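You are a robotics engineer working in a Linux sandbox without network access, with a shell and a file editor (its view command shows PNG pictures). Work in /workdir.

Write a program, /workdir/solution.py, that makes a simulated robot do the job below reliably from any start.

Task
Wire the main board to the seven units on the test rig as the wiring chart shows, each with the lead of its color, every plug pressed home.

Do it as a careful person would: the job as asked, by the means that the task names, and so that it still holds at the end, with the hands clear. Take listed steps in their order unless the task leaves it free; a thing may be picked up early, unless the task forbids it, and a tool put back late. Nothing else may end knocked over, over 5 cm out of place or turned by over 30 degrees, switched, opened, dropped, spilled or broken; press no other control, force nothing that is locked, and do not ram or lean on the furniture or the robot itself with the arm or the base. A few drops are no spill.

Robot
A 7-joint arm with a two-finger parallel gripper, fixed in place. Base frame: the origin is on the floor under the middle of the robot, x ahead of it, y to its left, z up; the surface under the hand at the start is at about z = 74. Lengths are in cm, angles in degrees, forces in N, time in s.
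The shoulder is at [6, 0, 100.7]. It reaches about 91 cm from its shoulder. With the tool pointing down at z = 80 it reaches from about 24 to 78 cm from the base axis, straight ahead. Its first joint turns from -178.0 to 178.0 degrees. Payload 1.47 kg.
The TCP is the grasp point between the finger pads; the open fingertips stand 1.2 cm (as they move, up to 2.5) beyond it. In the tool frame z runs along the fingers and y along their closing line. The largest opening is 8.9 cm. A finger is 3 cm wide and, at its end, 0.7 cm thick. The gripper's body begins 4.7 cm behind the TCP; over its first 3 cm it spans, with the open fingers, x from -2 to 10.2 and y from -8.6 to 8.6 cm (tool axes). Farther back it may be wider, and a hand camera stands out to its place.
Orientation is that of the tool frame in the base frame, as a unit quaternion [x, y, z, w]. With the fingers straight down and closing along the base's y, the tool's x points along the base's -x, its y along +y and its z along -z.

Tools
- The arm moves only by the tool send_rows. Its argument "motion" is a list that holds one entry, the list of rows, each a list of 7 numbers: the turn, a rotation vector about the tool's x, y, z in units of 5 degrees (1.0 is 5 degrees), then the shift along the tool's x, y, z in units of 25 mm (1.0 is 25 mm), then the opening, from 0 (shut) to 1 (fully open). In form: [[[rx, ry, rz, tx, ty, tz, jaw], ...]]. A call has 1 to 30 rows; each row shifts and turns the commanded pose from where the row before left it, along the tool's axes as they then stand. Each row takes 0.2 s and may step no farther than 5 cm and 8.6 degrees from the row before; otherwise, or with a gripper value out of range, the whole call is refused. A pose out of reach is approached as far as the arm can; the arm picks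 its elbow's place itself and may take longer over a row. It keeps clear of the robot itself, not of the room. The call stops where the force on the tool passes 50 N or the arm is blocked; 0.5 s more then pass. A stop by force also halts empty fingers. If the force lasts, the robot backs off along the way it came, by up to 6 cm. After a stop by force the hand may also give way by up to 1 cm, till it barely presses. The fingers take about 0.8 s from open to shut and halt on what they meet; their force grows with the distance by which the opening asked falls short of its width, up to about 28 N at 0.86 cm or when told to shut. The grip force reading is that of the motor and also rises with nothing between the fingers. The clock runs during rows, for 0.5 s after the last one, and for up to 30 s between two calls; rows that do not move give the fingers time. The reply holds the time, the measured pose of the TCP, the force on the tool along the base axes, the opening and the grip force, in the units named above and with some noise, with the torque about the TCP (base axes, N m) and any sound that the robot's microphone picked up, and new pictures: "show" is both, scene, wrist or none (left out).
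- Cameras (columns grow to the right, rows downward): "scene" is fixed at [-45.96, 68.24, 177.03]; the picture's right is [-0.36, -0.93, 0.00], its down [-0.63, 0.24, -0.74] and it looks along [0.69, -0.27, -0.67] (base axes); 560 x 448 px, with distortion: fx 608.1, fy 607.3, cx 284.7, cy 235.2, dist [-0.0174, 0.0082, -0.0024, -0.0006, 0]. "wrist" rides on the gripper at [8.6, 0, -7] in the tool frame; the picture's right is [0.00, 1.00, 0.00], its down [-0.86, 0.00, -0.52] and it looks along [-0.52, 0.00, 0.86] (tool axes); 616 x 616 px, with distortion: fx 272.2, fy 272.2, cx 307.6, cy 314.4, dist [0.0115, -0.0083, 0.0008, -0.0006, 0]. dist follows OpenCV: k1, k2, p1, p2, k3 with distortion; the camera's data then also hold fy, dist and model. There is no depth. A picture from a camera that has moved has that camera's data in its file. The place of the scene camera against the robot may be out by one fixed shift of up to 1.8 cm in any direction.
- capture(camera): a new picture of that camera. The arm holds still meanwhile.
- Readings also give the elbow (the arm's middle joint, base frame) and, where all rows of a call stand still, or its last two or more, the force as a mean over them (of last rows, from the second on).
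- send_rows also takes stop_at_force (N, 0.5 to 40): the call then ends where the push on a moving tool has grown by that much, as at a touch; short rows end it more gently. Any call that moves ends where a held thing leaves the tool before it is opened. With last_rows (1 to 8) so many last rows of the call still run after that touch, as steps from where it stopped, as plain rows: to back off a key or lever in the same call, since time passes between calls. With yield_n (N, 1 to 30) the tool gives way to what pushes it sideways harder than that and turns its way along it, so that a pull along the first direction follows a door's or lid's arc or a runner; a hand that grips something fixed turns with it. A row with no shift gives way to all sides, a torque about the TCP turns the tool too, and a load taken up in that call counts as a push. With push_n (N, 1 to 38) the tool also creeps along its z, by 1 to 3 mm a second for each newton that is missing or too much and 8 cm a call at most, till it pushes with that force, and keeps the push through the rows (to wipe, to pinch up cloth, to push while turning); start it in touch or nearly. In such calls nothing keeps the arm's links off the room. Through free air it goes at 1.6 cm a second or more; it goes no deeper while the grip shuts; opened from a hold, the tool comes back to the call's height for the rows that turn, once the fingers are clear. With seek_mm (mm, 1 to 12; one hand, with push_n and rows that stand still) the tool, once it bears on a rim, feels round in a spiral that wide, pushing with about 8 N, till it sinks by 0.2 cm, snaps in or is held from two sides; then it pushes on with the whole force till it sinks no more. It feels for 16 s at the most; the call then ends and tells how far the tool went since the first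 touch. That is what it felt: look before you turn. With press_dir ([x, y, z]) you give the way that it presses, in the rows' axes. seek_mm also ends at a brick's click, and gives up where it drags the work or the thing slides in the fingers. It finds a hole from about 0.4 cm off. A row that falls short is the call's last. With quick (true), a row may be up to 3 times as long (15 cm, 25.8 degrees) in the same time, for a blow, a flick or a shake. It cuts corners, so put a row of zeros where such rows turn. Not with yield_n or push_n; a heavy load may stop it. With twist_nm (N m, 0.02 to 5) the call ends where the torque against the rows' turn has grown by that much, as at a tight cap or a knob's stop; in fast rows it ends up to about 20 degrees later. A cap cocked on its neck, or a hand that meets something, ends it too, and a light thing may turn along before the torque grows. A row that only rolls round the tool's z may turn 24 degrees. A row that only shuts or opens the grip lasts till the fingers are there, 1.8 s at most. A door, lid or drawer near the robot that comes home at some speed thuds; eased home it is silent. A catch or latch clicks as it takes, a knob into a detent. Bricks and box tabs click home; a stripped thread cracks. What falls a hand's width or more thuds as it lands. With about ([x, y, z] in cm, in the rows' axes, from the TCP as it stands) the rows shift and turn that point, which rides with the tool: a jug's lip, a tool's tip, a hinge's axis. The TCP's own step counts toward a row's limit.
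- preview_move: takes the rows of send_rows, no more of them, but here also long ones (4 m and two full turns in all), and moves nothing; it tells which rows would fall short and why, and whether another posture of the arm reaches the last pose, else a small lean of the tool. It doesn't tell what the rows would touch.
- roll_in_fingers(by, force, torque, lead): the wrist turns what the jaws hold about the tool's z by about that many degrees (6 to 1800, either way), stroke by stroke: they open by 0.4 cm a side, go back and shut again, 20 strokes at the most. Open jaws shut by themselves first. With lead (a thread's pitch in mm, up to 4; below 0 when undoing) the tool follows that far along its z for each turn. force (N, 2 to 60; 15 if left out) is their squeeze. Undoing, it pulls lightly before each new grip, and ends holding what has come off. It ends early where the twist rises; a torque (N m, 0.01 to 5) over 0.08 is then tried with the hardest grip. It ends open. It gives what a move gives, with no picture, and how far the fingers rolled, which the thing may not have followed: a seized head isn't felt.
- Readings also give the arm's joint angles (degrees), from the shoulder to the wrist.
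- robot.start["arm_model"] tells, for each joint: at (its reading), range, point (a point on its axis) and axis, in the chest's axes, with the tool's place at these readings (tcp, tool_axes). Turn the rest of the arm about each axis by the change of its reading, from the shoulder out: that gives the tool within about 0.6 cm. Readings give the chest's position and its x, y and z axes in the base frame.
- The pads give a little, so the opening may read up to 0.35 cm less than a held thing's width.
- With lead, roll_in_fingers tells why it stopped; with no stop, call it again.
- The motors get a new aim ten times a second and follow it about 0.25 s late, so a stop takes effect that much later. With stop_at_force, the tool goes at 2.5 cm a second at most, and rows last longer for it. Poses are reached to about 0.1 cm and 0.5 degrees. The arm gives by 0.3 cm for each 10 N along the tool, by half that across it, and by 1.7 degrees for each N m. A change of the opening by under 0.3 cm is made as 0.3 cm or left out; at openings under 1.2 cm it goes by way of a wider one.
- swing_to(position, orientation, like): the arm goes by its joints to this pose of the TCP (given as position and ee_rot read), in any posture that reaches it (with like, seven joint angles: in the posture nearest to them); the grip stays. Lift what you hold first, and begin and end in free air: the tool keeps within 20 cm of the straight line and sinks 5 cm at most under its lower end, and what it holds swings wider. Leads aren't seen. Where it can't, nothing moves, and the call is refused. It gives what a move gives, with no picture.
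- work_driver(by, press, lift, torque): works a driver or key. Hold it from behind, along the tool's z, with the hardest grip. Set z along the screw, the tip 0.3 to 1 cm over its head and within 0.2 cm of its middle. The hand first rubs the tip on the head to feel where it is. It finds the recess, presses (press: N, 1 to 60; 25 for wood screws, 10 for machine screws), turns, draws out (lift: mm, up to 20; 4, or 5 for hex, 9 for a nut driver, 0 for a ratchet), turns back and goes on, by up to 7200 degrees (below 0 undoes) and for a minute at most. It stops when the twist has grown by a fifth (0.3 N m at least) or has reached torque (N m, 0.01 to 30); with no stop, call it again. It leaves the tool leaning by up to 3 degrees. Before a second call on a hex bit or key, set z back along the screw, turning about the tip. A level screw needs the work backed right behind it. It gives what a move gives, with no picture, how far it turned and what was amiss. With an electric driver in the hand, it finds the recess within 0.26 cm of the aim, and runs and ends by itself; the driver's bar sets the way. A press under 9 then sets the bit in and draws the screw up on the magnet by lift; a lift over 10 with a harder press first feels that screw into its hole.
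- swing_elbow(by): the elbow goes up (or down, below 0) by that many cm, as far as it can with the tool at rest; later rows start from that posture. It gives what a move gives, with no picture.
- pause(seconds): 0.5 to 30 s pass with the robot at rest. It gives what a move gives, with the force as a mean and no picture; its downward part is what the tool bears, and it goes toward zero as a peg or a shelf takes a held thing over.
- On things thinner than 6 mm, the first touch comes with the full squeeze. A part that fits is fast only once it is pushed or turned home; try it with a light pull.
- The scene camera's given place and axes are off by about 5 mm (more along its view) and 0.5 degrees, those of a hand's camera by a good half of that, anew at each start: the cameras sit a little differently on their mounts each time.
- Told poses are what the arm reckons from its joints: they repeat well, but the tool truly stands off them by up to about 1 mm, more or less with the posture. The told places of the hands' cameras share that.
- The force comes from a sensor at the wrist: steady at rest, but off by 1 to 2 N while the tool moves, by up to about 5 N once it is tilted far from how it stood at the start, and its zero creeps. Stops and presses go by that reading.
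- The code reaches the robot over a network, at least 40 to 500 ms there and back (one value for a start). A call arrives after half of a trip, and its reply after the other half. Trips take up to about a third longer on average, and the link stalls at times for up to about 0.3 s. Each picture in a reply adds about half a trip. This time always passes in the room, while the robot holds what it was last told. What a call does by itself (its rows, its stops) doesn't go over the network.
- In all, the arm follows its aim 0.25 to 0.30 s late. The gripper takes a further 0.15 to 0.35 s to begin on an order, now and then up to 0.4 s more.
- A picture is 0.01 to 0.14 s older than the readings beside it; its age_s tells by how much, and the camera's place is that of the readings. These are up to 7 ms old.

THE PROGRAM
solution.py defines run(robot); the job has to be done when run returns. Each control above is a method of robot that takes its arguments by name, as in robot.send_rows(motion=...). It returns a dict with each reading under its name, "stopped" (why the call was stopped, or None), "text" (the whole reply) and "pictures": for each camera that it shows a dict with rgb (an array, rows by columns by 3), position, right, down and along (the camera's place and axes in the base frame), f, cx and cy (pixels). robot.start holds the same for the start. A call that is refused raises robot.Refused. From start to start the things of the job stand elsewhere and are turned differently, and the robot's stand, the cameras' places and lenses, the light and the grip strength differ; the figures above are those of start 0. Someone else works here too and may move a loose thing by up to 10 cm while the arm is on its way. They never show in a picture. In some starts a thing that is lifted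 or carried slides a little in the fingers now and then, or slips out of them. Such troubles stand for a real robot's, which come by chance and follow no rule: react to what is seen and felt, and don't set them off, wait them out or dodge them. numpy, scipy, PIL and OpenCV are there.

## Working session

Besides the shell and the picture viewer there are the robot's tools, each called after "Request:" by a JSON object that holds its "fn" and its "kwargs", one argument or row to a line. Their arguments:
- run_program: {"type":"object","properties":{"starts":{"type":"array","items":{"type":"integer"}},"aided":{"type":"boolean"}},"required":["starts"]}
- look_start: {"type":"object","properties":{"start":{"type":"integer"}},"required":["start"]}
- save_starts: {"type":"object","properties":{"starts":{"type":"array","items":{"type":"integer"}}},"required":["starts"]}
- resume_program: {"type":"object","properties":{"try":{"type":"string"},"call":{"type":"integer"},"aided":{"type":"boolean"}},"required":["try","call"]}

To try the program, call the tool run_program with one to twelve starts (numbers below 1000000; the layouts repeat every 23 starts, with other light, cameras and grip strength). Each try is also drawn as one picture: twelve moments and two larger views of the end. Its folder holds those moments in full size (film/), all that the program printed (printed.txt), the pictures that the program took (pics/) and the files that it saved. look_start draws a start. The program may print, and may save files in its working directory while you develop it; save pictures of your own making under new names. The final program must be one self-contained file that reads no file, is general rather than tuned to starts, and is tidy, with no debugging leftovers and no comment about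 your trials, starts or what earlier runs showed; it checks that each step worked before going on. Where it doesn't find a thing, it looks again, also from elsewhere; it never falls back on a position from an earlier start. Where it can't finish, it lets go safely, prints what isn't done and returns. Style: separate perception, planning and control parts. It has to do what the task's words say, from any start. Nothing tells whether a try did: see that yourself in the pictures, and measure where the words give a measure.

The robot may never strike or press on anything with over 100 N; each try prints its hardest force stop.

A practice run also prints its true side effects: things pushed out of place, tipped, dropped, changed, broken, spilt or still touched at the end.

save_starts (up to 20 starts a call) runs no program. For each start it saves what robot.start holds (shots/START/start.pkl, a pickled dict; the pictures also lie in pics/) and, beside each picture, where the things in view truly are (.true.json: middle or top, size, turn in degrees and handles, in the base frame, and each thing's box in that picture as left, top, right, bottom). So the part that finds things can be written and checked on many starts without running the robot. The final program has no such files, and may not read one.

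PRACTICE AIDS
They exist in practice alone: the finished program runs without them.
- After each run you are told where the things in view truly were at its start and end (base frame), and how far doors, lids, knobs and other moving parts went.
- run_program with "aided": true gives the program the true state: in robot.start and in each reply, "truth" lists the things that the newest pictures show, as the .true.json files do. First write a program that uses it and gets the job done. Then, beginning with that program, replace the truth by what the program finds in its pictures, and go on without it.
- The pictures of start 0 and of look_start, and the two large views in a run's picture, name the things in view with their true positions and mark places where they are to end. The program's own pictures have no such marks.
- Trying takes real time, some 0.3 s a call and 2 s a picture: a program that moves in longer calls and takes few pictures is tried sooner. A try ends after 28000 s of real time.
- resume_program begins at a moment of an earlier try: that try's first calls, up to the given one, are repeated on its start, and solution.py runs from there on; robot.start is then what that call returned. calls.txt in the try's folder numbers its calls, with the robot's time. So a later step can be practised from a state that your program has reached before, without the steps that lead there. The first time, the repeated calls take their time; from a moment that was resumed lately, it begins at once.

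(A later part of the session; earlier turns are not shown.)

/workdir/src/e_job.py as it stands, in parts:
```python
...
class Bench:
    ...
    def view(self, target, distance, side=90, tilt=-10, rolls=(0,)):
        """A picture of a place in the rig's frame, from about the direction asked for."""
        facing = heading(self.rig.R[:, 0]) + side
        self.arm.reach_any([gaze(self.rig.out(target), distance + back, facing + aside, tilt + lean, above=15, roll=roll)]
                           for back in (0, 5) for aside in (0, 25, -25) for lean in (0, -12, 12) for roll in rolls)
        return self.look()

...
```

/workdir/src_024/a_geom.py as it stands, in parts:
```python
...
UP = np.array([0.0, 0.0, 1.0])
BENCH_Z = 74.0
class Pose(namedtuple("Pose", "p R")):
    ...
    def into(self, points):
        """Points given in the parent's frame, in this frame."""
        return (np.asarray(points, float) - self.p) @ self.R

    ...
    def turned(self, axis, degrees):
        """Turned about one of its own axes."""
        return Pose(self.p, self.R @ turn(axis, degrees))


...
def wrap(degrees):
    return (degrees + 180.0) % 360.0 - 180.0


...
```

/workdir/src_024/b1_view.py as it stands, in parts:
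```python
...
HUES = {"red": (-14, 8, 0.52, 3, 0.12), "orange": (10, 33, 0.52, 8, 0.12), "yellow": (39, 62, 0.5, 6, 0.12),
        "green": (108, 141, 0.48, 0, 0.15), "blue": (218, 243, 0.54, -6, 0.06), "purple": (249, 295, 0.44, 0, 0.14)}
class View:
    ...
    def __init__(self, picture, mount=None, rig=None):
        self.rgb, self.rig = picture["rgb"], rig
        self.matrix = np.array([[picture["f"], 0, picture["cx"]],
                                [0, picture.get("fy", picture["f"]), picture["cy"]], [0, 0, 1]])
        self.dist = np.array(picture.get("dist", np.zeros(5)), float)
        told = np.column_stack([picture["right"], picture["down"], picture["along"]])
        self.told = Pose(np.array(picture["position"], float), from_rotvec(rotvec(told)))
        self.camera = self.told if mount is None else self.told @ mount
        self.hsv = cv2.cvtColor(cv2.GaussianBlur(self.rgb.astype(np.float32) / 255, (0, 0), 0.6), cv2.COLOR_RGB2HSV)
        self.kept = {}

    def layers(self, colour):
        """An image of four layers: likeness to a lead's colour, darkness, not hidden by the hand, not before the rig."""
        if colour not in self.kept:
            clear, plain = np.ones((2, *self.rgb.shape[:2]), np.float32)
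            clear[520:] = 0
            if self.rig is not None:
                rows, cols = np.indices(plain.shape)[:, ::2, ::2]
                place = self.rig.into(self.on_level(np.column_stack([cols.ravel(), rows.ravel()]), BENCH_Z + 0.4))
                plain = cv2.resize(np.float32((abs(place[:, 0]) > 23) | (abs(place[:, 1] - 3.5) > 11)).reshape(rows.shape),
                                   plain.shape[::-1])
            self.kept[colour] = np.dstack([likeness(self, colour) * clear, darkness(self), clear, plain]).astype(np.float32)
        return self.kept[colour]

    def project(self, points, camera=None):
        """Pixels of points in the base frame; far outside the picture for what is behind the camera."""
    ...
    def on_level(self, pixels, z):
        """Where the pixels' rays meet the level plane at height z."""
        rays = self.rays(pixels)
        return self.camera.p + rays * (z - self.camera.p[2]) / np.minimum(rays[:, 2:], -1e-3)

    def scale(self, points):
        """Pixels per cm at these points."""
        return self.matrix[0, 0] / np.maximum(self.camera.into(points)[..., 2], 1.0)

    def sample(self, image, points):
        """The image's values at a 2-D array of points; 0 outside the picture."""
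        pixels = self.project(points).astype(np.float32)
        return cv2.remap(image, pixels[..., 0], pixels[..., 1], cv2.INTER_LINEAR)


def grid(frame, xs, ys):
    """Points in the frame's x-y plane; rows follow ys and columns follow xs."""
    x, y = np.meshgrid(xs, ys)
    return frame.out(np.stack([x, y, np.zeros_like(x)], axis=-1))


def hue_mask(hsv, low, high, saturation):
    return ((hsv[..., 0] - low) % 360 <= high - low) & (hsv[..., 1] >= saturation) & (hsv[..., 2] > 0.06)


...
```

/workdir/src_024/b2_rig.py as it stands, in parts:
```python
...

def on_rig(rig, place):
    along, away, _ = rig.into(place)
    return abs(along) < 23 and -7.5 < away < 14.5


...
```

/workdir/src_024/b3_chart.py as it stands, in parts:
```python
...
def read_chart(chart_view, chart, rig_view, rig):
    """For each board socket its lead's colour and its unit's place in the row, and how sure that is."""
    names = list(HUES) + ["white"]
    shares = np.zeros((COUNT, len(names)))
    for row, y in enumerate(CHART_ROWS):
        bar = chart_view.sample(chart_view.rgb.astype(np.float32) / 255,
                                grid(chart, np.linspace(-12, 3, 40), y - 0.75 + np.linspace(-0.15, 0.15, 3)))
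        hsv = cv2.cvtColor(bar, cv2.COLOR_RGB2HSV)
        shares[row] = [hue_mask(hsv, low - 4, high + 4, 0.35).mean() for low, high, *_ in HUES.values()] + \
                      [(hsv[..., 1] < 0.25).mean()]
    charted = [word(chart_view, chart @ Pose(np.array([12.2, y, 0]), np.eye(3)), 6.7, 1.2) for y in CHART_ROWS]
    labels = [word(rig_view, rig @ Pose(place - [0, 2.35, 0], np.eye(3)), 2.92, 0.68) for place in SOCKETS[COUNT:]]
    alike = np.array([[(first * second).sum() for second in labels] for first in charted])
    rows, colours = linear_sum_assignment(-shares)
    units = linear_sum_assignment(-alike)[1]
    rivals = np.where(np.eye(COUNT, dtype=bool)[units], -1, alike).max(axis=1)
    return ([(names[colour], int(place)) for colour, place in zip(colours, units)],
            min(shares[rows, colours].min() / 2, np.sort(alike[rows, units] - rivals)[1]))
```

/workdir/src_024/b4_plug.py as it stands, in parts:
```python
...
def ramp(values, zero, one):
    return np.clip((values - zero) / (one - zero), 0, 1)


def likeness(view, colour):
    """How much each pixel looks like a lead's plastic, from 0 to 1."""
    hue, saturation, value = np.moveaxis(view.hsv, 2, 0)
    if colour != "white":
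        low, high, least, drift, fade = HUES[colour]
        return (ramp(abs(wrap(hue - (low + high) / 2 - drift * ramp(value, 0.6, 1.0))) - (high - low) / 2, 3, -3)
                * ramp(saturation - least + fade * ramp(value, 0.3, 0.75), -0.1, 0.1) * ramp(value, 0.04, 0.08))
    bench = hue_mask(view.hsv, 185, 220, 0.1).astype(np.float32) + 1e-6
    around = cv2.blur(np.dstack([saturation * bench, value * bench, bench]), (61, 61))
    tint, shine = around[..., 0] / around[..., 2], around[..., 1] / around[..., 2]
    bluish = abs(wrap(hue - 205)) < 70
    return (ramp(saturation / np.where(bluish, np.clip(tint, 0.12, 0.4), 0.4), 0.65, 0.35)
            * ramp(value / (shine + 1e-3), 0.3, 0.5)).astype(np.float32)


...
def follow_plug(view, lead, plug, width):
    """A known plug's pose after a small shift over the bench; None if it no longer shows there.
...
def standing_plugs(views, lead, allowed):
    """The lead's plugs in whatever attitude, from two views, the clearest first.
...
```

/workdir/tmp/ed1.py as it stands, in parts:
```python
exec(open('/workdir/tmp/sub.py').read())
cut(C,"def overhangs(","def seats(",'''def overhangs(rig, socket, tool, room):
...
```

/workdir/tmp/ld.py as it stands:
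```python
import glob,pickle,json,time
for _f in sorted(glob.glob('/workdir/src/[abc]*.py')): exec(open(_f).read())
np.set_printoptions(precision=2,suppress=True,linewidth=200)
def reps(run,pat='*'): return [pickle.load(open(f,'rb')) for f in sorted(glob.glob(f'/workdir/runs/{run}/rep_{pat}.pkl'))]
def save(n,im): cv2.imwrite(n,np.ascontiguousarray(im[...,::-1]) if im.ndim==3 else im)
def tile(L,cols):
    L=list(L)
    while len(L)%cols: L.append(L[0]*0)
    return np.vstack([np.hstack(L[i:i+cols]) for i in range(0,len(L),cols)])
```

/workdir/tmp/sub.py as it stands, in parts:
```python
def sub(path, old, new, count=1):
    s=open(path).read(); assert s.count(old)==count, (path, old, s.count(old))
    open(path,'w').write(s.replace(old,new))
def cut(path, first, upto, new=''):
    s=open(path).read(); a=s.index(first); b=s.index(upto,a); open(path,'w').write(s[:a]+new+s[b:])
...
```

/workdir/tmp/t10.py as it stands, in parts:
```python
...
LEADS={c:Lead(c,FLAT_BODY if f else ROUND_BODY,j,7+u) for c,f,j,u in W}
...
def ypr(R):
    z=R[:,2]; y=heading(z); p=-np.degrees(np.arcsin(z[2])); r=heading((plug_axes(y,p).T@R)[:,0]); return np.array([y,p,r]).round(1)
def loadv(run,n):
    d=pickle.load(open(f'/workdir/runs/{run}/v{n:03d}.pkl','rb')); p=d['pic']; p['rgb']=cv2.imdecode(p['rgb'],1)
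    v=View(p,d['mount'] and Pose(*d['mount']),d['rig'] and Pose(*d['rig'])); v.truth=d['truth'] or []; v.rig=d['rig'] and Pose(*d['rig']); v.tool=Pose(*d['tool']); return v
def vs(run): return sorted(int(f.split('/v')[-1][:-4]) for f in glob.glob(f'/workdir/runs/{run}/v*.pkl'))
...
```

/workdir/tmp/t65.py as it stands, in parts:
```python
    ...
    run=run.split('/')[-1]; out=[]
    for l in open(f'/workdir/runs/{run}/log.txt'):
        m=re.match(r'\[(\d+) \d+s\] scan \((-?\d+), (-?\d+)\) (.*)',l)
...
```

View /workdir/tmp/a.png

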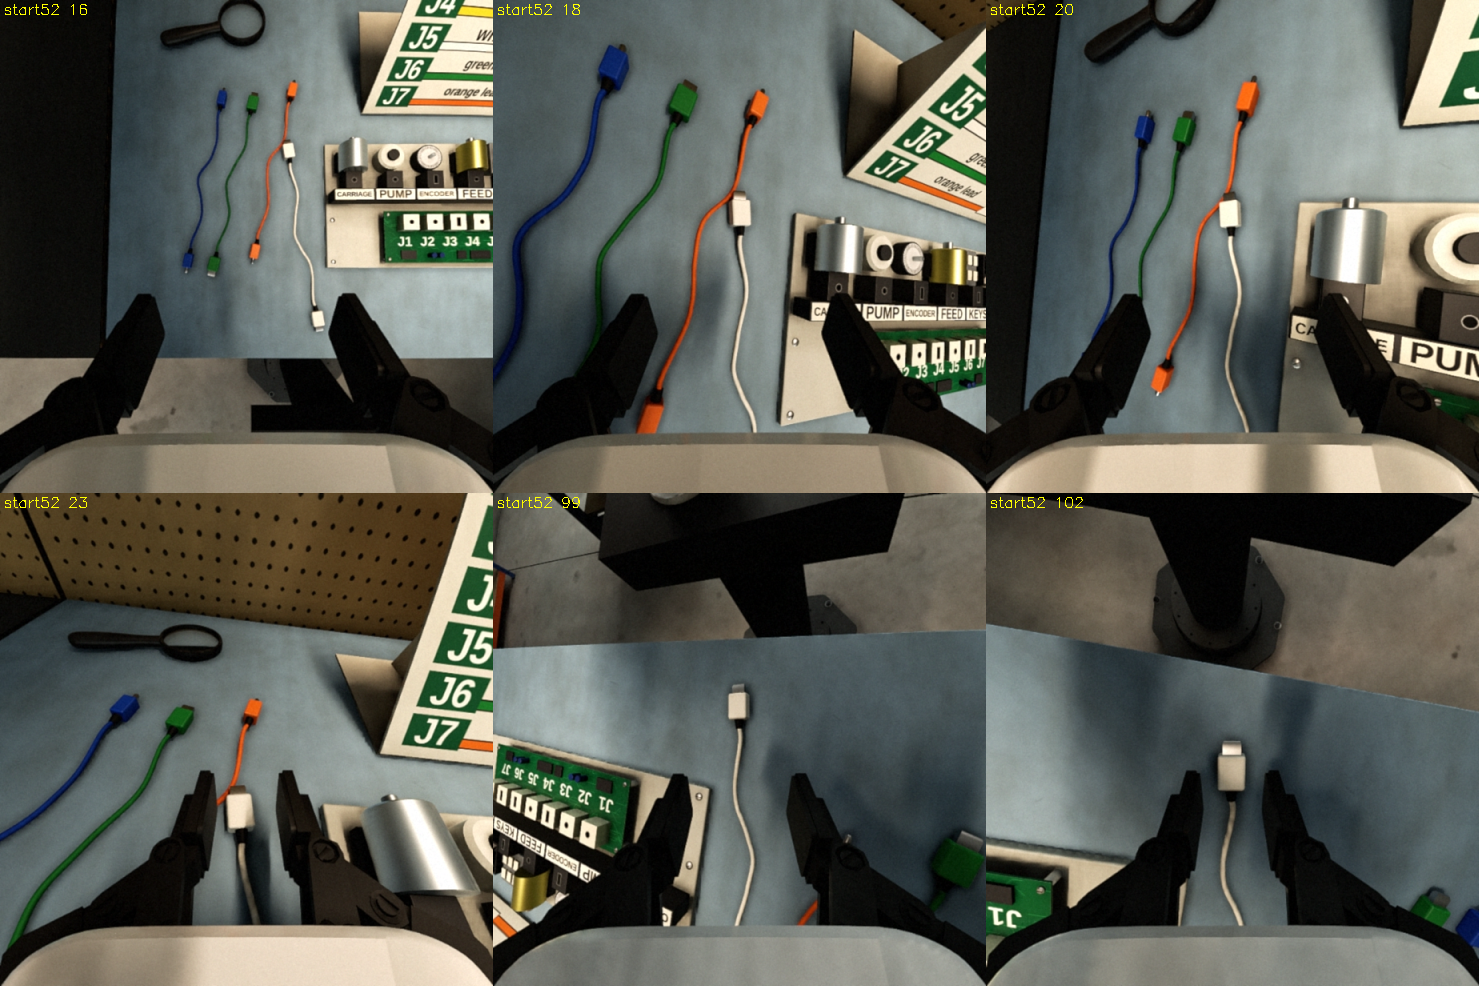

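```bash
cd /workdir && cut -c1-170 runs/024_start52/log.txt | head -40; python tmp/t95.py | tail -36
```

```text
[9 19s] rig [ 49.62 -13.92  73.99] -89.9 mount [ 0.03 -0.07  0.13] [-0.01 -0.05  0.25] grip None b1 r0 p4f y3 w2f g6f o5 
[11 28s]   swing [  5. -65. -36.  97. -17.  80.  25.] off 49.0 None
[14 33s] scan (36, 6) red:(41,22)(33,-5c) purple:(44,-13)(43,16) yellow:(33,20c)(25,-8c)
[16 40s] scan (-36, 6) blue:(-46,-6)(-40,22) white:(-29,13c) green:(-35,22)(-42,-6) orange:(-28,24c)(-35,-4c)
[16 40s] == connect_board white
[20 48s]   inspect white [-28.7  12.9   1.2] [ 93. -11. 174.] h 0.3 | err [0.62 0.22 0.04] dpitch 11
[23 56s] SETBACK grasp the white plug is not where it was w 3.44 q [ -41.   50.   58.  138. -163.   69.  130.]
[28 64s] scan (-36, 6) blue:(-40,22)(-46,-6) white:(-29,13) green:(-35,22)(-42,-6) orange:(-28,24c)(-35,-4c)
[28 64s] == connect_board white
[30 68s] scan (-36, 6) blue:(-46,-6)(-40,22) green:(-35,22)(-42,-6) orange:(-28,24c)(-35,-4c)
[34 77s] scan (0, -10) yellow:(33,20c)(25,-8c)
[36 85s] scan (-44, 24) blue:(-40,22)(-46,-6) orange:(-28,24c)(-35,-4c)b1.0
[40 93s] scan (-48, -8) blue:(-40,22)(-46,-6) white:(-29,13c) green:(-35,22c)(-42,-6) orange:(-28,24c)(-35,-4c)
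[52 122s]   inspect white NONE [-29.  13.   1.]
[52 122s] SETBACK connect_board the white plug is not where it was w 4.44 q [-48.  60.  78.  97. -51.  70. -53.]
[57 133s] scan (-36, 6) blue:(-46,-6)(-40,22) green:(-35,22)(-42,-6) orange:(-28,24c)(-35,-4c)
[57 133s] == connect_board white
[61 143s] scan (0, -10) yellow:(32,19c)(25,-8c)
[66 154s] scan (-36, 6) blue:(-46,-6)(-40,22) white:(-29,13c) green:(-35,22)(-42,-6) orange:(-28,24c)(-35,-4c)
[73 172s]   swing [-61.  49.  37.  84. -67. -31. -15.] off 49.0 None
[85 199s]   inspect white NONE [-29.  13.   1.]
[85 199s] SETBACK connect_board the white plug is not where it was w 5.44 q [ 49.  66. -71.  63.  54.  95. 149.]
[87 210s] == connect_board white
[90 216s] scan (-36, 6) blue:(-40,22)(-46,-6) white:(-29,13c) green:(-35,22)(-42,-6) orange:(-28,24c)(-35,-4c)
[93 223s] scan (0, -10) yellow:(33,20c)(25,-8c) white:(-29,13c)(-25,-15)
[99 238s]   inspect white [-24.6 -15.4   0.6] [-80.  -0.   0.] h 0.0 | err [ 0.   -0.04 -0.08] dpitch 0
[102 244s] SETBACK grasp the white plug is not where it was w 3.44 q [ -64.   34.   82.  140.  -34.   62. -144.]
[109 255s] scan (-36, 6) blue:(-40,22)(-46,-6) white:(-29,13)(-25,-15) green:(-35,22)(-42,-6) orange:(-28,24c)(-35,-4c)
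[109 255s] == connect_board white
[111 259s] scan (-36, 6) blue:(-46,-6)(-40,22) green:(-35,22)(-42,-6) orange:(-28,24c)(-35,-4c)
[113 264s] scan (0, -10) yellow:(33,20c)(26,-8)
[116 272s] scan (-48, -8) blue:(-40,22)(-46,-6) white:(-24,-15) green:(-42,-6)(-35,22c) orange:(-28,24c)(-35,-4c)
[128 300s]   inspect white [-24.5 -15.4   1.1] [-83.  -9. 159.] h 0.0 | err [ 0.41  0.16 -0.19] dpitch 9
[133 317s] SETBACK grasp the white plug is not where it was w 3.44 q [ 116.  -47. -102.  133.  -32.   72. -146.]
[140 328s] scan (-36, 6) blue:(-40,22)(-46,-6) white:(-29,13c)(-24,-15) green:(-35,22)(-42,-6) orange:(-28,24c)(-35,-4c)
[140 328s] == connect_board white
[142 333s] scan (-36, 6) blue:(-46,-6)(-40,22) white:(-29,13c) green:(-35,22)(-42,-6) orange:(-28,24c)(-35,-4c)
[145 339s] scan (0, -10) yellow:(33,20c)(26,-8)
[155 360s]   inspect white [-28.9  12.9   0.6] [96. -0.  0.] h 0.0 | err [0.   0.06 0.17] dpitch 0
[161 375s] SETBACK grasp the white plug is not where it was w 3.44 q [ 128.  -55. -113.  132. -146.   47.  111.]
021 0 socket [228. 233. 224.]  90/0.04 br -0.02 g 0.06 bench br 0.40 | plug br [-0.04  0.    0.01] g 0.05
021 1 socket [247. 242. 226.]  45/0.08 br -0.09 g 0.04 bench br 0.32 | plug br [-0.07 -0.06 -0.05] g 0.03
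021 10 socket [254. 254. 255.] 249/0.00 br 0.00 g -0.00 bench br 0.25 | plug br [-0.05 -0.03 -0.  ] g 0.04
021 11 socket [254. 245. 229.]  39/0.10 br -0.10 g 0.03 bench br 0.21 | plug br [-0.13 -0.1  -0.1 ] g 0.02
021 2 socket [231. 240. 237.] 159/0.04 br 0.02 g 0.05 bench br 0.39 | plug br [0.03 0.04 0.04] g 0.05
021 3 socket [229. 235. 232.] 151/0.02 br 0.01 g 0.04 bench br 0.48 | plug br [0.03 0.03 0.05] g 0.02
021 4 socket [254. 255. 246.]  66/0.04 br -0.03 g 0.04 bench br 0.33 | plug br [-0.03 -0.01  0.  ] g 0.06
021 5 socket [254. 254. 246.]  57/0.03 br -0.03 g 0.03 bench br 0.40 | plug br [-0.04 -0.04 -0.02] g 0.00
021 6 socket [229. 237. 236.] 176/0.03 br 0.03 g 0.03 bench br 0.49 | plug br [0.05 0.06 0.06] g 0.03
021 7 socket [245. 241. 228.]  47/0.07 br -0.07 g 0.04 bench br 0.32 | plug br [-0.07 -0.03 -0.02] g 0.02
021 8 socket [237. 239. 227.]  68/0.05 br -0.05 g 0.06 bench br 0.40 | plug br [-0.02 -0.02 -0.01] g 0.04
021 9 socket [231. 231. 221.]  60/0.04 br -0.05 g 0.05 bench br 0.44 | plug br [-0.03 -0.01 -0.  ] g 0.03
022 23 socket [243. 234. 222.]  34/0.09 br -0.09 g 0.01 bench br 0.38 | plug br [-0.07 -0.06 -0.02] g 0.01
022 24 socket [212. 211. 204.]  50/0.04 br -0.04 g 0.03 bench br 0.47 | plug br [-0.01 -0.01  0.01] g 0.02
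022 25 socket [255. 254. 242.]  55/0.05 br -0.05 g 0.04 bench br 0.18 | plug br [-0.14 -0.08 -0.04] g 0.04
022 26 socket [254. 254. 244.]  62/0.04 br -0.04 g 0.04 bench br 0.31 | plug br [-0.08 -0.    0.  ] g 0.00
022 27 socket [229. 235. 242.] 213/0.05 br 0.05 g -0.01 bench br 0.58 | plug br [0.06 0.09 0.11] g -0.01
022 28 socket [210. 206. 191.]  46/0.09 br -0.10 g 0.05 bench br 0.35 | plug br [-0.12 -0.05 -0.04] g 0.04
022 29 socket [255. 255. 254.]  32/0.00 br -0.00 g 0.00 bench br 0.37 | plug br [-0.05 -0.03 -0.  ] g 0.02
022 30 socket [246. 234. 210.]  40/0.15 br -0.16 g 0.06 bench br 0.19 | plug br [-0.2  -0.14 -0.09] g 0.05
022 31 socket [245. 242. 234.]  44/0.04 br -0.04 g 0.02 bench br 0.43 | plug br [-0.02 -0.02 -0.01] g 0.02
022 32 socket [209. 217. 210.] 125/0.04 br 0.00 g 0.07 bench br 0.43 | plug br [0.01 0.03 0.04] g 0.05
022 33 socket [222. 224. 221.]  90/0.02 br -0.01 g 0.02 bench br 0.49 | plug br [0.02 0.03 0.04] g 0.01
022 34 socket [255. 255. 254.]  69/0.00 br -0.00 g 0.00 bench br 0.42 | plug br [0.01 0.01 0.02] g 0.01
024 46 socket [207. 199. 184.]  39/0.11 br -0.12 g 0.04 bench br 0.33 | plug br [-0.13 -0.06 -0.05] g 0.02
024 47 socket [237. 238. 236.]  86/0.01 br -0.01 g 0.01 bench br 0.41 | plug br [0.01 0.02 0.02] g 0.00
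024 48 socket [254. 255. 253.]  69/0.01 br -0.00 g 0.01 bench br 0.28 | plug br [-0.05 -0.01  0.  ] g 0.02
024 49 socket [199. 190. 179.]  33/0.10 br -0.11 g 0.01 bench br 0.39 | plug br [-0.1  -0.07 -0.06] g -0.01
024 50 socket [255. 254. 251.]  53/0.02 br -0.02 g 0.01 bench br 0.42 | plug br [-0.05 -0.02  0.  ] g -0.01
024 51 socket [218. 212. 199.]  40/0.09 br -0.09 g 0.03 bench br 0.34 | plug br [-0.08 -0.06 -0.05] g 0.02
024 52 socket [255. 254. 251.]  58/0.02 br -0.02 g 0.01 bench br 0.04 | plug br [-0.26 -0.18 -0.1 ] g 0.05
024 53 socket [202. 208. 211.] 200/0.04 br 0.04 g 0.01 bench br 0.55 | plug br [0.05 0.08 0.1 ] g 0.00
024 54 socket [248. 244. 233.]  44/0.06 br -0.06 g 0.03 bench br 0.36 | plug br [-0.05 -0.04 -0.03] g 0.02
024 55 socket [228. 226. 219.]  52/0.04 br -0.04 g 0.03 bench br 0.37 | plug br [-0.04 -0.02 -0.  ] g 0.01
024 56 socket [254. 255. 251.]  71/0.02 br -0.01 g 0.02 bench br 0.44 | plug br [0.01 0.01 0.02] g 0.02
024 57 socket [246. 242. 245.] 310/0.02 br -0.00 g -0.03 bench br 0.50 | plug br [0.   0.03 0.08] g -0.03
```

```bash
cd /workdir && cat > tmp/t97.py <<'E'
exec(open('/workdir/tmp/t10.py').read())
rows=[]
for f in sorted(glob.glob('/workdir/runs/02[24]_start*/log.txt')):
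    run=f.split('/')[-2]; V=vs(run); cnt=0
    for n in V[4:60]:
        d=pickle.load(open(f'/workdir/runs/{run}/v{n:03d}.pkl','rb'))
        T=[t for t in d['truth'] or [] if t['name']=='white plug' and t['centre'][2]<75.2]
        if not T: continue
        v=loadv(run,n)
        for t in T:
            if np.linalg.norm(v.camera.p-t['centre'])>30: continue
            p=v.project(np.array(t['centre'])+[0,0,.2]).round().astype(int)
            if not(35<p[0]<580 and 35<p[1]<380): continue
            r=int(0.35*v.scale(np.array(t['centre'])))
            H=v.hsv[p[1]-r:p[1]+r+1,p[0]-r:p[0]+r+1].reshape(-1,3)
            if np.median(H[:,2])<0.15: continue
            W=v.hsv[p[1]-30:p[1]+31,p[0]-30:p[0]+31]; m=hue_mask(W,185,220,0.1)
            rows.append((run,n,*np.median(H,0),np.percentile(H[:,1],90),m.mean(),W[m][:,1].mean() if m.any() else 0,W[m][:,2].mean() if m.any() else 0,likeness(v,'white')[p[1]-r:p[1]+r+1,p[0]-r:p[0]+r+1].mean())); cnt+=1
        if cnt>14: break
pickle.dump(rows,open('/workdir/tmp/white.pkl','wb'))
for run in sorted({r[0] for r in rows}):
    A=np.array([r[2:] for r in rows if r[0]==run])
    print(run,len(A),'hue',np.percentile(A[:,0],[10,90]).round(),'sat',np.percentile(A[:,1],[0,50,90]),'val',np.percentile(A[:,2],[0,50,100]),'bench sat',np.percentile(A[:,5],[0,50,100]),'like',np.percentile(A[:,7],[10,50]))
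for r in rows:
    if r[0]=='024_start52': print(r[1],np.round(r[2:],2))
E
python tmp/t97.py
```

```text
022_start23 7 hue [27. 46.] sat [0.02 0.05 0.07] val [0.74 0.85 1.  ] bench sat [0.27 0.29 0.34] like [1. 1.]
022_start24 5 hue [ 66. 101.] sat [0.01 0.02 0.02] val [0.64 0.81 0.93] bench sat [0.36 0.37 0.4 ] like [1. 1.]
022_start25 7 hue [41. 53.] sat [0.05 0.08 0.12] val [0.67 0.93 0.99] bench sat [0.17 0.21 0.31] like [1. 1.]
022_start26 7 hue [ 56. 183.] sat [0.   0.   0.04] val [0.91 1.   1.  ] bench sat [0.23 0.27 0.3 ] like [1. 1.]
022_start27 15 hue [213. 217.] sat [0.05 0.08 0.09] val [0.56 0.83 0.92] bench sat [0.34 0.4  0.45] like [1. 1.]
022_start28 8 hue [51. 95.] sat [0.04 0.05 0.06] val [0.48 0.82 0.9 ] bench sat [0.26 0.27 0.3 ] like [1. 1.]
022_start29 7 hue [45. 66.] sat [0.   0.03 0.04] val [0.71 0.92 1.  ] bench sat [0.28 0.3  0.33] like [1. 1.]
022_start30 15 hue [39. 47.] sat [0.09 0.12 0.16] val [0.55 0.89 1.  ] bench sat [0.15 0.17 0.28] like [0.81 1.  ]
022_start31 8 hue [ 47. 107.] sat [0.01 0.02 0.03] val [0.61 0.91 0.99] bench sat [0.33 0.35 0.4 ] like [1. 1.]
022_start32 7 hue [133. 169.] sat [0.04 0.04 0.04] val [0.64 0.85 0.9 ] bench sat [0.33 0.36 0.43] like [1. 1.]
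022_start33 8 hue [198. 206.] sat [0.02 0.03 0.03] val [0.76 0.84 0.91] bench sat [0.36 0.38 0.42] like [1. 1.]
022_start34 7 hue [145. 182.] sat [0.01 0.02 0.03] val [0.63 0.93 0.98] bench sat [0.34 0.36 0.47] like [1. 1.]
024_start46 6 hue [34. 36.] sat [0.05 0.06 0.08] val [0.83 0.85 0.93] bench sat [0.25 0.27 0.31] like [1. 1.]
024_start47 6 hue [203. 215.] sat [0.02 0.02 0.02] val [0.87 0.89 0.98] bench sat [0.32 0.34 0.38] like [1. 1.]
024_start48 8 hue [ 71. 225.] sat [0.   0.02 0.05] val [0.78 0.95 1.  ] bench sat [0.23 0.25 0.41] like [1. 1.]
024_start49 7 hue [27. 29.] sat [0.06 0.06 0.09] val [0.7  0.84 0.91] bench sat [0.3  0.31 0.35] like [1. 1.]
024_start50 15 hue [ 11. 221.] sat [0.   0.02 0.04] val [0.42 0.94 1.  ] bench sat [0.27 0.3  0.44] like [1. 1.]
024_start51 15 hue [35. 54.] sat [0.06 0.06 0.07] val [0.53 0.83 0.96] bench sat [0.26 0.29 0.45] like [1. 1.]
024_start52 15 hue [35. 51.] sat [0.1  0.16 0.19] val [0.46 0.99 1.  ] bench sat [0.   0.11 0.2 ] like [0.57 0.79]
024_start53 6 hue [207. 210.] sat [0.06 0.08 0.08] val [0.73 0.84 0.88] bench sat [0.39 0.4  0.44] like [1. 1.]
024_start54 9 hue [42. 48.] sat [0.03 0.04 0.04] val [0.79 0.93 0.97] bench sat [0.28 0.31 0.34] like [1. 1.]
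024_start55 10 hue [42. 62.] sat [0.01 0.02 0.04] val [0.64 0.83 0.97] bench sat [0.3  0.33 0.37] like [0.96 1.  ]
024_start56 7 hue [155. 181.] sat [0.01 0.02 0.02] val [0.91 0.94 0.99] bench sat [0.34 0.36 0.41] like [1. 1.]
024_start57 15 hue [223. 252.] sat [0.   0.03 0.06] val [0.49 0.95 1.  ] bench sat [0.37 0.4  0.48] like [0.98 1.  ]
18 [35.25  0.16  0.99  0.17  0.    0.    0.    0.81]
20 [59.86  0.1   1.    0.1   0.    0.    0.    1.  ]
42 [42.92  0.14  1.    0.15  0.01  0.2   0.12  0.97]
44 [41.25  0.14  1.    0.15  0.    0.    0.    0.97]
46 [34.38  0.16  1.    0.17  0.    0.    0.    0.79]
48 [37.28  0.16  1.    0.16  0.    0.    0.    0.85]
50 [39.71  0.15  1.    0.16  0.01  0.16  0.16  0.9 ]
52 [40.38  0.2   0.46  0.22  0.38  0.18  0.2   0.48]
69 [35.45  0.17  0.95  0.18  0.    0.17  0.11  0.74]
71 [34.26  0.17  0.88  0.18  0.    0.    0.    0.74]
76 [35.3   0.17  0.99  0.18  0.    0.11  0.3   0.76]
78 [37.94  0.23  0.66  0.24  0.27  0.15  0.24  0.23]
83 [34.79  0.18  0.99  0.18  0.    0.18  0.11  0.7 ]
85 [35.38  0.17  0.96  0.17  0.    0.    0.    0.77]
97 [56.37  0.11  1.    0.11  0.01  0.11  0.56  1.  ]
```

```bash
cd /workdir && python - <<'E'
exec(open('/workdir/tmp/sub.py').read())
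cut(B4,'def likeness(view, colour):','    bench = hue_mask(view.hsv, 185','''def balanced(view):
    """The picture's hue, saturation and value as they would be in neutral light, judged by the blue of the bench."""
    points = grid(view.rig, np.arange(-50.0, 51), np.arange(-20.0, 21))
    colours = view.sample(view.smooth[:500], points)[~on_rig(view.rig, points, 2.0)]
    lit = colours[colours.min(axis=1) > 0.15]
    warmth = np.clip(0.3 + np.percentile(np.log(lit[:, 0] / lit[:, 2]), 70), 0, 0.5) if len(lit) > 50 else 0.0
    rgb = np.minimum(view.smooth * np.float32(np.exp(warmth * np.array([-0.5, 0, 0.5]))), 1)
    rgb[..., 0] = np.maximum(rgb[..., 0], rgb[..., 1] * ramp(view.smooth[..., 0], 0.5, 0.99))
    return cv2.cvtColor(rgb, cv2.COLOR_RGB2HSV)


def likeness(view, colour):
    """How much each pixel looks like a lead's plastic, from 0 to 1."""
    hsv = balanced(view) if colour == "white" else view.hsv
    hue, saturation, value = np.moveaxis(hsv, 2, 0)
    if colour != "white":
        low, high, least, drift, fade = HUES[colour]
        return (ramp(abs(wrap(hue - (low + high) / 2 - drift * ramp(value, 0.6, 1.0))) - (high - low) / 2, 3, -3)
                * ramp(saturation - least + fade * ramp(value, 0.3, 0.75), -0.1, 0.1) * ramp(value, 0.04, 0.08))
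''')
sub(B4,'bench = hue_mask(view.hsv, 185','bench = hue_mask(hsv, 185')
B1='/workdir/src/b1_view.py'; B2='/workdir/src/b2_rig.py'; B3='/workdir/src/b3_chart.py'
sub(B1,'''        self.hsv = cv2.cvtColor(cv2.GaussianBlur(self.rgb.astype(np.float32) / 255, (0, 0), 0.6), cv2.COLOR_RGB2HSV)
''','''        self.smooth = cv2.GaussianBlur(self.rgb.astype(np.float32) / 255, (0, 0), 0.6)
        self.hsv = cv2.cvtColor(self.smooth, cv2.COLOR_RGB2HSV)
''')
sub(B2,'''def on_rig(rig, place):
    along, away, _ = rig.into(place)
    return abs(along) < 23 and -7.5 < away < 14.5
''','''def on_rig(rig, places, margin=0.0):
    return (abs(rig.into(places)[..., :2] - [0, 3.5]) < np.array([23, 11]) + margin).all(axis=-1)
''')
cut(B1,'            if self.rig is not None:','            self.kept[colour]','''            rows, cols = np.indices(plain.shape)[:, ::2, ::2]
            places = self.on_level(np.column_stack([cols.ravel(), rows.ravel()]), BENCH_Z + 0.4)
            plain = cv2.resize(np.float32(~on_rig(self.rig, places)).reshape(rows.shape), plain.shape[::-1])
''')
sub(B1,'''            clear, plain = np.ones((2, *self.rgb.shape[:2]), np.float32)
''','''            clear = np.ones(self.rgb.shape[:2], np.float32)
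''')
sub(B1,'np.indices(plain.shape)','np.indices(clear.shape)')
sub(B1,'reshape(rows.shape), plain.shape[::-1])','reshape(rows.shape), clear.shape[::-1])')
sub(B3,'(hsv[..., 1] < 0.25)','(hsv[..., 1] < 0.33)')
E
sed -n 20,36p src/b1_view.py; grep -n "on_rig" src/*.py | cut -c1-170
cat > tmp/t98.py <<'E'
exec(open('/workdir/tmp/t10.py').read())
import sys
L=[]
for a in sys.argv[1:]:
    run,ns=a.split(':')
    for n in map(int,ns.split(',')):
        v=loadv(run,n); k=v.layers('white')[...,0]
        L.append(cv2.resize(np.hstack([v.rgb,np.uint8(255*np.dstack([k,k,k]))]),None,fx=.55,fy=.55,interpolation=cv2.INTER_AREA))
save('/workdir/tmp/a.png',tile(L,2))
E
python tmp/t98.py 024_start52:16,18,20,23,52,78,99,102
```

```text
        self.camera = self.told if mount is None else self.told @ mount
        self.smooth = cv2.GaussianBlur(self.rgb.astype(np.float32) / 255, (0, 0), 0.6)
        self.hsv = cv2.cvtColor(self.smooth, cv2.COLOR_RGB2HSV)
        self.kept = {}

    def layers(self, colour):
        """An image of four layers: likeness to a lead's colour, darkness, not hidden by the hand, not before the rig."""
        if colour not in self.kept:
            clear = np.ones(self.rgb.shape[:2], np.float32)
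            clear[520:] = 0
            rows, cols = np.indices(clear.shape)[:, ::2, ::2]
            places = self.on_level(np.column_stack([cols.ravel(), rows.ravel()]), BENCH_Z + 0.4)
            plain = cv2.resize(np.float32(~on_rig(self.rig, places)).reshape(rows.shape), clear.shape[::-1])
            self.kept[colour] = np.dstack([likeness(self, colour) * clear, darkness(self), clear, plain]).astype(np.float32)
        return self.kept[colour]

    def project(self, points, camera=None):
src/b1_view.py:32:            plain = cv2.resize(np.float32(~on_rig(self.rig, places)).reshape(rows.shape), clear.shape[::-1])
src/b2_rig.py:12:def on_rig(rig, places, margin=0.0):
src/b4_plug.py:22:    colours = view.sample(view.smooth[:500], points)[~on_rig(view.rig, points, 2.0)]
src/b4_plug.py:268:    return distinct([(pose, quality - 0.17 * on_rig(views[0].rig, pose.p))
src/c_plan.py:153:    if on_rig(rig, tail):
src/c_plan.py:210:        height = 17 if on_rig(rig, start) else 6
src/e_job.py:138:            return allowed(point) and (on_rig(self.rig, point) or self.in_the_open(point, view))
src/e_job.py:262:            if on_rig(self.bench.rig, grip.plug.p):
src/e_job.py:369:        return bool(self.bench.seated) and on_rig(self.bench.rig, tool.p) and tool.p[2] < BENCH_Z + 14 and tool.R[2, 2] < -0.6
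```

View /workdir/tmp/a.png

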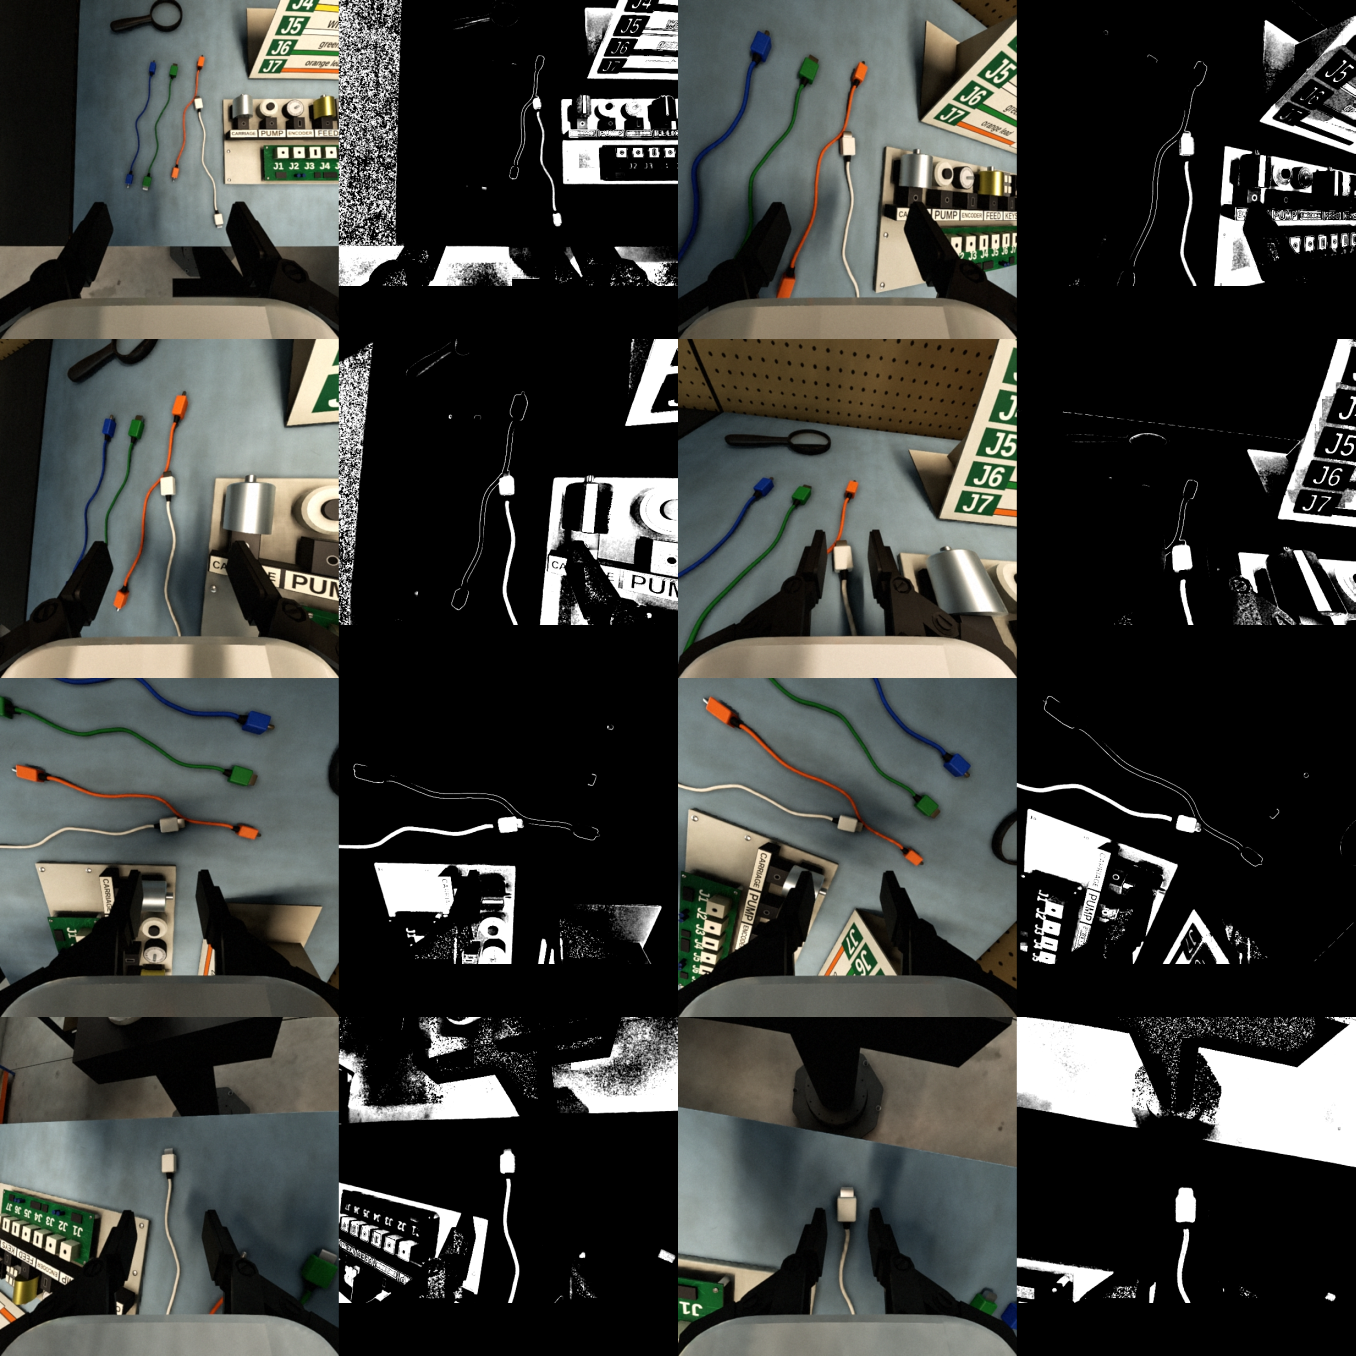

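```bash
cd /workdir && cat tmp/t93.py; echo; cat tmp/t72.py; cat > tmp/t99.py <<'E'
exec(open('/workdir/tmp/t10.py').read())
import re,sys
lead=LEADS['white']
for run in sys.argv[1:]:
    V=vs(run)
    for line in open(f'/workdir/runs/{run}/log.txt'):
        m=re.match(r'\[(\d+) \d+s\]   inspect white (.*)',line)
        if not m: continue
        n=int(m.group(1)); i=V.index(n); views=[loadv(run,V[i-1]),loadv(run,n)]
        T=[np.array(t['centre']) for t in views[1].truth if t['name']=='white plug' and t['centre'][2]<78]
        ok=lambda p,v:any(np.linalg.norm(p-t)<6 for t in T)
        F=standing_plugs(views,lead,ok); s=''
        if F:
            P=F[0]; t=min(T,key=lambda t:np.linalg.norm(t-P.p)); s=f'{ypr(views[0].rig.R.T@P.R).round()} err {P.into(t)}'
            if V[i+1]-n<8:
                w=loadv(run,V[i+1]); Q=follow_plug(w,lead,P.turned(UP,0),1.8); s+=f' follow {None if Q is None else Q.into(t)}'
        print(run[-2:],n,'was',m.group(2)[-48:],'now',s,flush=True)
E
python tmp/t99.py 024_start52 022_start30 022_start25 | cut -c1-190 | head -50
```

```text
exec(open('/workdir/tmp/t10.py').read())
import re,sys
from multiprocessing import Pool
def levelled(pose):
    roll = np.degrees(np.arctan2(pose.R[2, 1], pose.R[2, 0]))
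    return pose.turned(UP, (roll + 45) % 90 - 45)
jobs=[]
for f in sorted(glob.glob('/workdir/runs/02[123]_start*/log.txt')):
    run=f.split('/')[-2]; j=None
    for l in open(f):
        if '] ' not in l: continue
        n=l[1:].split()[0]; t=l.split('] ',1)[1].strip()
        m=re.match(r'inspect (\w+) \[(.*?)\] \[(.*?)\] h (\S+)',t)
        if m:
            a=[float(x) for x in m[2].split()+m[3].split()]; j=None
            if m[1]=='white' and abs(a[4])<45 and float(m[4])==0 and (abs(a[4])>0.5 or abs(a[0])<22): j=[run,int(n),m[1],a,'']; jobs.append(j)
        m=re.match(r'grasped lean (\S+) w (\S+) .* width (\S+)',t)
        if m and j: j[4]=f'w{m[2]} ex {float(m[3])-float(m[2]):.2f}'; j=None
def work(j):
    run,n,c,a,ex=j; V=[k for k in vs(run) if k<=n][-2:]; views=[loadv(run,k) for k in V]; lead=LEADS[c]
    pose=views[0].rig@Pose(np.array(a[:3]),plug_axes(*a[3:]))
    T=[t for t in views[1].truth if t['name']==c+' plug' and np.linalg.norm(t['centre']-pose.p)<1.5]
    if not T: return ''
    fine=Outline(views,lead,pose.p,0.09); pose=fine.fit(pose,ANY_WAY,4,0.0); c0=fine.cost(pose); out=f'{run[:3]}_{run[9:]} {n} {ex} true dip {90-T[0]["tilt"]} | est {ypr(pose.R)[1:].round()} e {pose.into(T[0]["centre"]).round(2)}'
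    lv=pose
    for _ in range(2): lv=levelled(fine.fit(levelled(lv),ANY_WAY[:5],3,0.0))
    out+=f' | level {ypr(lv.R)[1:].round()} dc {fine.cost(lv)-c0:.2f} e {lv.into(T[0]["centre"]).round(2)}'
    fl=fine.fit(Pose(pose.p,plug_axes(heading(pose.R[:,2]))),SLIDING,5,0.0); out+=f' | flat dc {fine.cost(fl)-c0:.2f}'
    return re.sub(' +',' ',out)
with Pool(2) as p:
    for o in p.map(work,jobs):
        if o: print(o)

exec(open('/workdir/tmp/t10.py').read())
import sys,re
L=[]
for a in sys.argv[1:]:
    run,col,n=a.split(':'); lead=LEADS[col]; V=[k for k in vs(run) if k<=int(n)][-2:]; views=[loadv(run,k) for k in V]; rig=views[0].rig
    t=time.time(); F=standing_plugs(views,lead,lambda p,v:True)
    T=[np.array(x['centre']) for x in views[1].truth if x['name']==col+' plug']
    F=[f for f in F if min(np.linalg.norm(rig.out(SOCKETS)+UP-f.p,axis=1))>1.5]
    P=F[0]; tt=min(T,key=lambda c:np.linalg.norm(c-P.p)) if T else P.p; print(a,rig.into(P.p),ypr(rig.R.T@P.R),P.into(tt),[rig.into(v.camera.p).round() for v in views])
    L+=[overlay(v,lead,P,h=4,size=230) for v in views]+[layer_ov(v,lead,P,size=230) for v in views[:1]]
save('/workdir/tmp/a.png',tile(L,6))
52 20 was 11. 174.] h 0.3 | err [0.62 0.22 0.04] dpitch 11 now [96. -0.  0.] err [0.   0.04 0.06] follow [ 0.    0.1  -0.04]
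52 52 was NONE [-29.  13.   1.] now [96. -0.  0.] err [0.   0.1  0.02] follow [0.   0.06 0.02]
52 85 was NONE [-29.  13.   1.] now [96. -0.  0.] err [0.   0.04 0.06] follow [ 0.    0.07 -0.03]
52 99 was .   0.] h 0.0 | err [ 0.   -0.04 -0.08] dpitch 0 now [-79.  -0.   0.] err [ 0.   -0.02 -0.01] follow [ 0.   -0.1   0.03]
52 128 was . 159.] h 0.0 | err [ 0.41  0.16 -0.19] dpitch 9 now [-79.  -0.   0.] err [ 0.    0.   -0.05] follow [ 0.   -0.11  0.03]
52 155 was . -0.  0.] h 0.0 | err [0.   0.06 0.17] dpitch 0 now [97. -0.  0.] err [0.   0.13 0.07] follow [0.   0.14 0.07]
52 1010 was NONE [-24. -15.   1.] now [-78.  -0.   0.] err [ 0.   -0.    0.05] follow [ 0.    0.06 -0.03]
52 1035 was NONE [-29.  13.   1.] now [96. -0.  0.] err [0.   0.   0.06] follow [ 0.    0.03 -0.06]
52 1053 was . -0.  0.] h 0.0 | err [0.   0.01 0.08] dpitch 0 now [96. -0.  0.] err [0.   0.05 0.02]
52 1086 was NONE [-25. -15.   1.] now [-78.  -0.   0.] err [ 0.   -0.    0.05] follow [ 0.    0.39 -0.09]
52 1111 was NONE [-29.  13.   1.] now [-75.  -0.   0.] err [ 0.    0.13 -0.32] follow [ 0.    0.19 -0.04]
52 1136 was NONE [-29.  13.   1.] now [96. -4. 28.] err [-0.37  0.27  0.13] follow [-0.33  0.32  0.05]
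30 24 was .   0.] h 0.0 | err [ 0.   -0.01  0.08] dpitch 0 now [103.  -0.   0.] err [ 0.   -0.    0.07] follow [ 0.   -0.04  0.09]
30 63 was .  16.] h 0.0 | err [-0.2   0.04 -0.1 ] dpitch 3 now [-90.  13.  -0.] err [-0.06 -0.03 -0.07] follow [-0.07 -0.04 -0.1 ]
30 469 was  9. 167.] h 0.0 | err [0.04 0.03 0.09] dpitch -9 now [59. 10.  0.] err [ 0.11 -0.03  0.04] follow [ 0.11 -0.05  0.06]
30 795 was 120.] h 0.0 | err [-0.13  0.03  0.2 ] dpitch -11 now [ 29. -20. 117.] err [-0.07  0.01  0.17] follow [-0.06  0.    0.17]
30 811 was .  95.] h 0.0 | err [-0.03  0.19  0.2 ] dpitch 3 now [ 50. -27.  90.] err [-0.    0.14  0.19] follow [-0.07  0.08  0.07]
30 831 was 5. 85.] h 0.0 | err [-0.22  0.13  0.06] dpitch 5 now [37. -0. 90.] err [-0.13 -0.    0.08] follow [-0.1  -0.    0.01]
30 845 was 6. 27.] h 0.0 | err [-0.18  0.03  0.08] dpitch 6 now [34.  0. 90.] err [-0.05 -0.    0.07] follow [-0.07 -0.    0.02]
30 859 was 6. 96.] h 0.0 | err [-0.02  0.19  0.1 ] dpitch 6 now [33.  0. 90.] err [-0.06 -0.    0.12] follow [-0.01 -0.    0.16]
30 877 was .  91.] h 0.0 | err [-0.06  0.12 -0.15] dpitch 6 now [-69.  -0.  90.] err [-0.06 -0.   -0.14] follow [-0.25 -0.   -0.37]
30 890 was .  87.] h 0.0 | err [ 0.03  0.12 -0.18] dpitch 5 now [-76.  -0.  90.] err [ 0.04  0.   -0.17] follow [-0.12 -0.    0.17]
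30 922 was .  -4.] h 0.0 | err [-0.08  0.01  0.05] dpitch 1 now [147.  18.  -0.] err [-0.04  0.01  0.03] follow [-0.02  0.05  0.09]
30 961 was . 103.] h 0.0 | err [ 0.04  0.26 -0.14] dpitch 9 now [-59.  -0.  90.] err [-0.03 -0.   -0.08] follow [-0.51 -0.   -0.53]
30 975 was .  91.] h 0.0 | err [-0.07  0.1  -0.09] dpitch 4 now [-69.  -0.  90.] err [-0.07 -0.   -0.08] follow [-0.12 -0.   -0.1 ]
30 990 was .  91.] h 0.0 | err [-0.12  0.17 -0.13] dpitch 9 now [-70.  -8.  90.] err [-0.13  0.15 -0.12] follow [-0.08  0.16 -0.06]
30 1005 was  -5. 101.] h 0.0 | err [0.01 0.19 0.02] dpitch 5 now [-6. -0. 90.] err [-0.05 -0.    0.04] follow [-0.05 -0.    0.17]
25 25 was  -0.   0.] h 0.0 | err [0.   0.02 0.04] dpitch 0 now [-79.  -0.   0.] err [0.   0.02 0.04] follow [ 0.   -0.03  0.09]
25 48 was 0.  0.] h 0.0 | err [ 0.    0.12 -0.01] dpitch 0 now [ 4. -0.  0.] err [ 0.    0.11 -0.01] follow [0.   0.14 0.03]
25 95 was .  94.] h 0.0 | err [ 0.05 -0.06  0.09] dpitch 1 now [-79.  20.  90.] err [ 0.02 -0.08  0.09] follow [ 0.04 -0.07  0.04]
```

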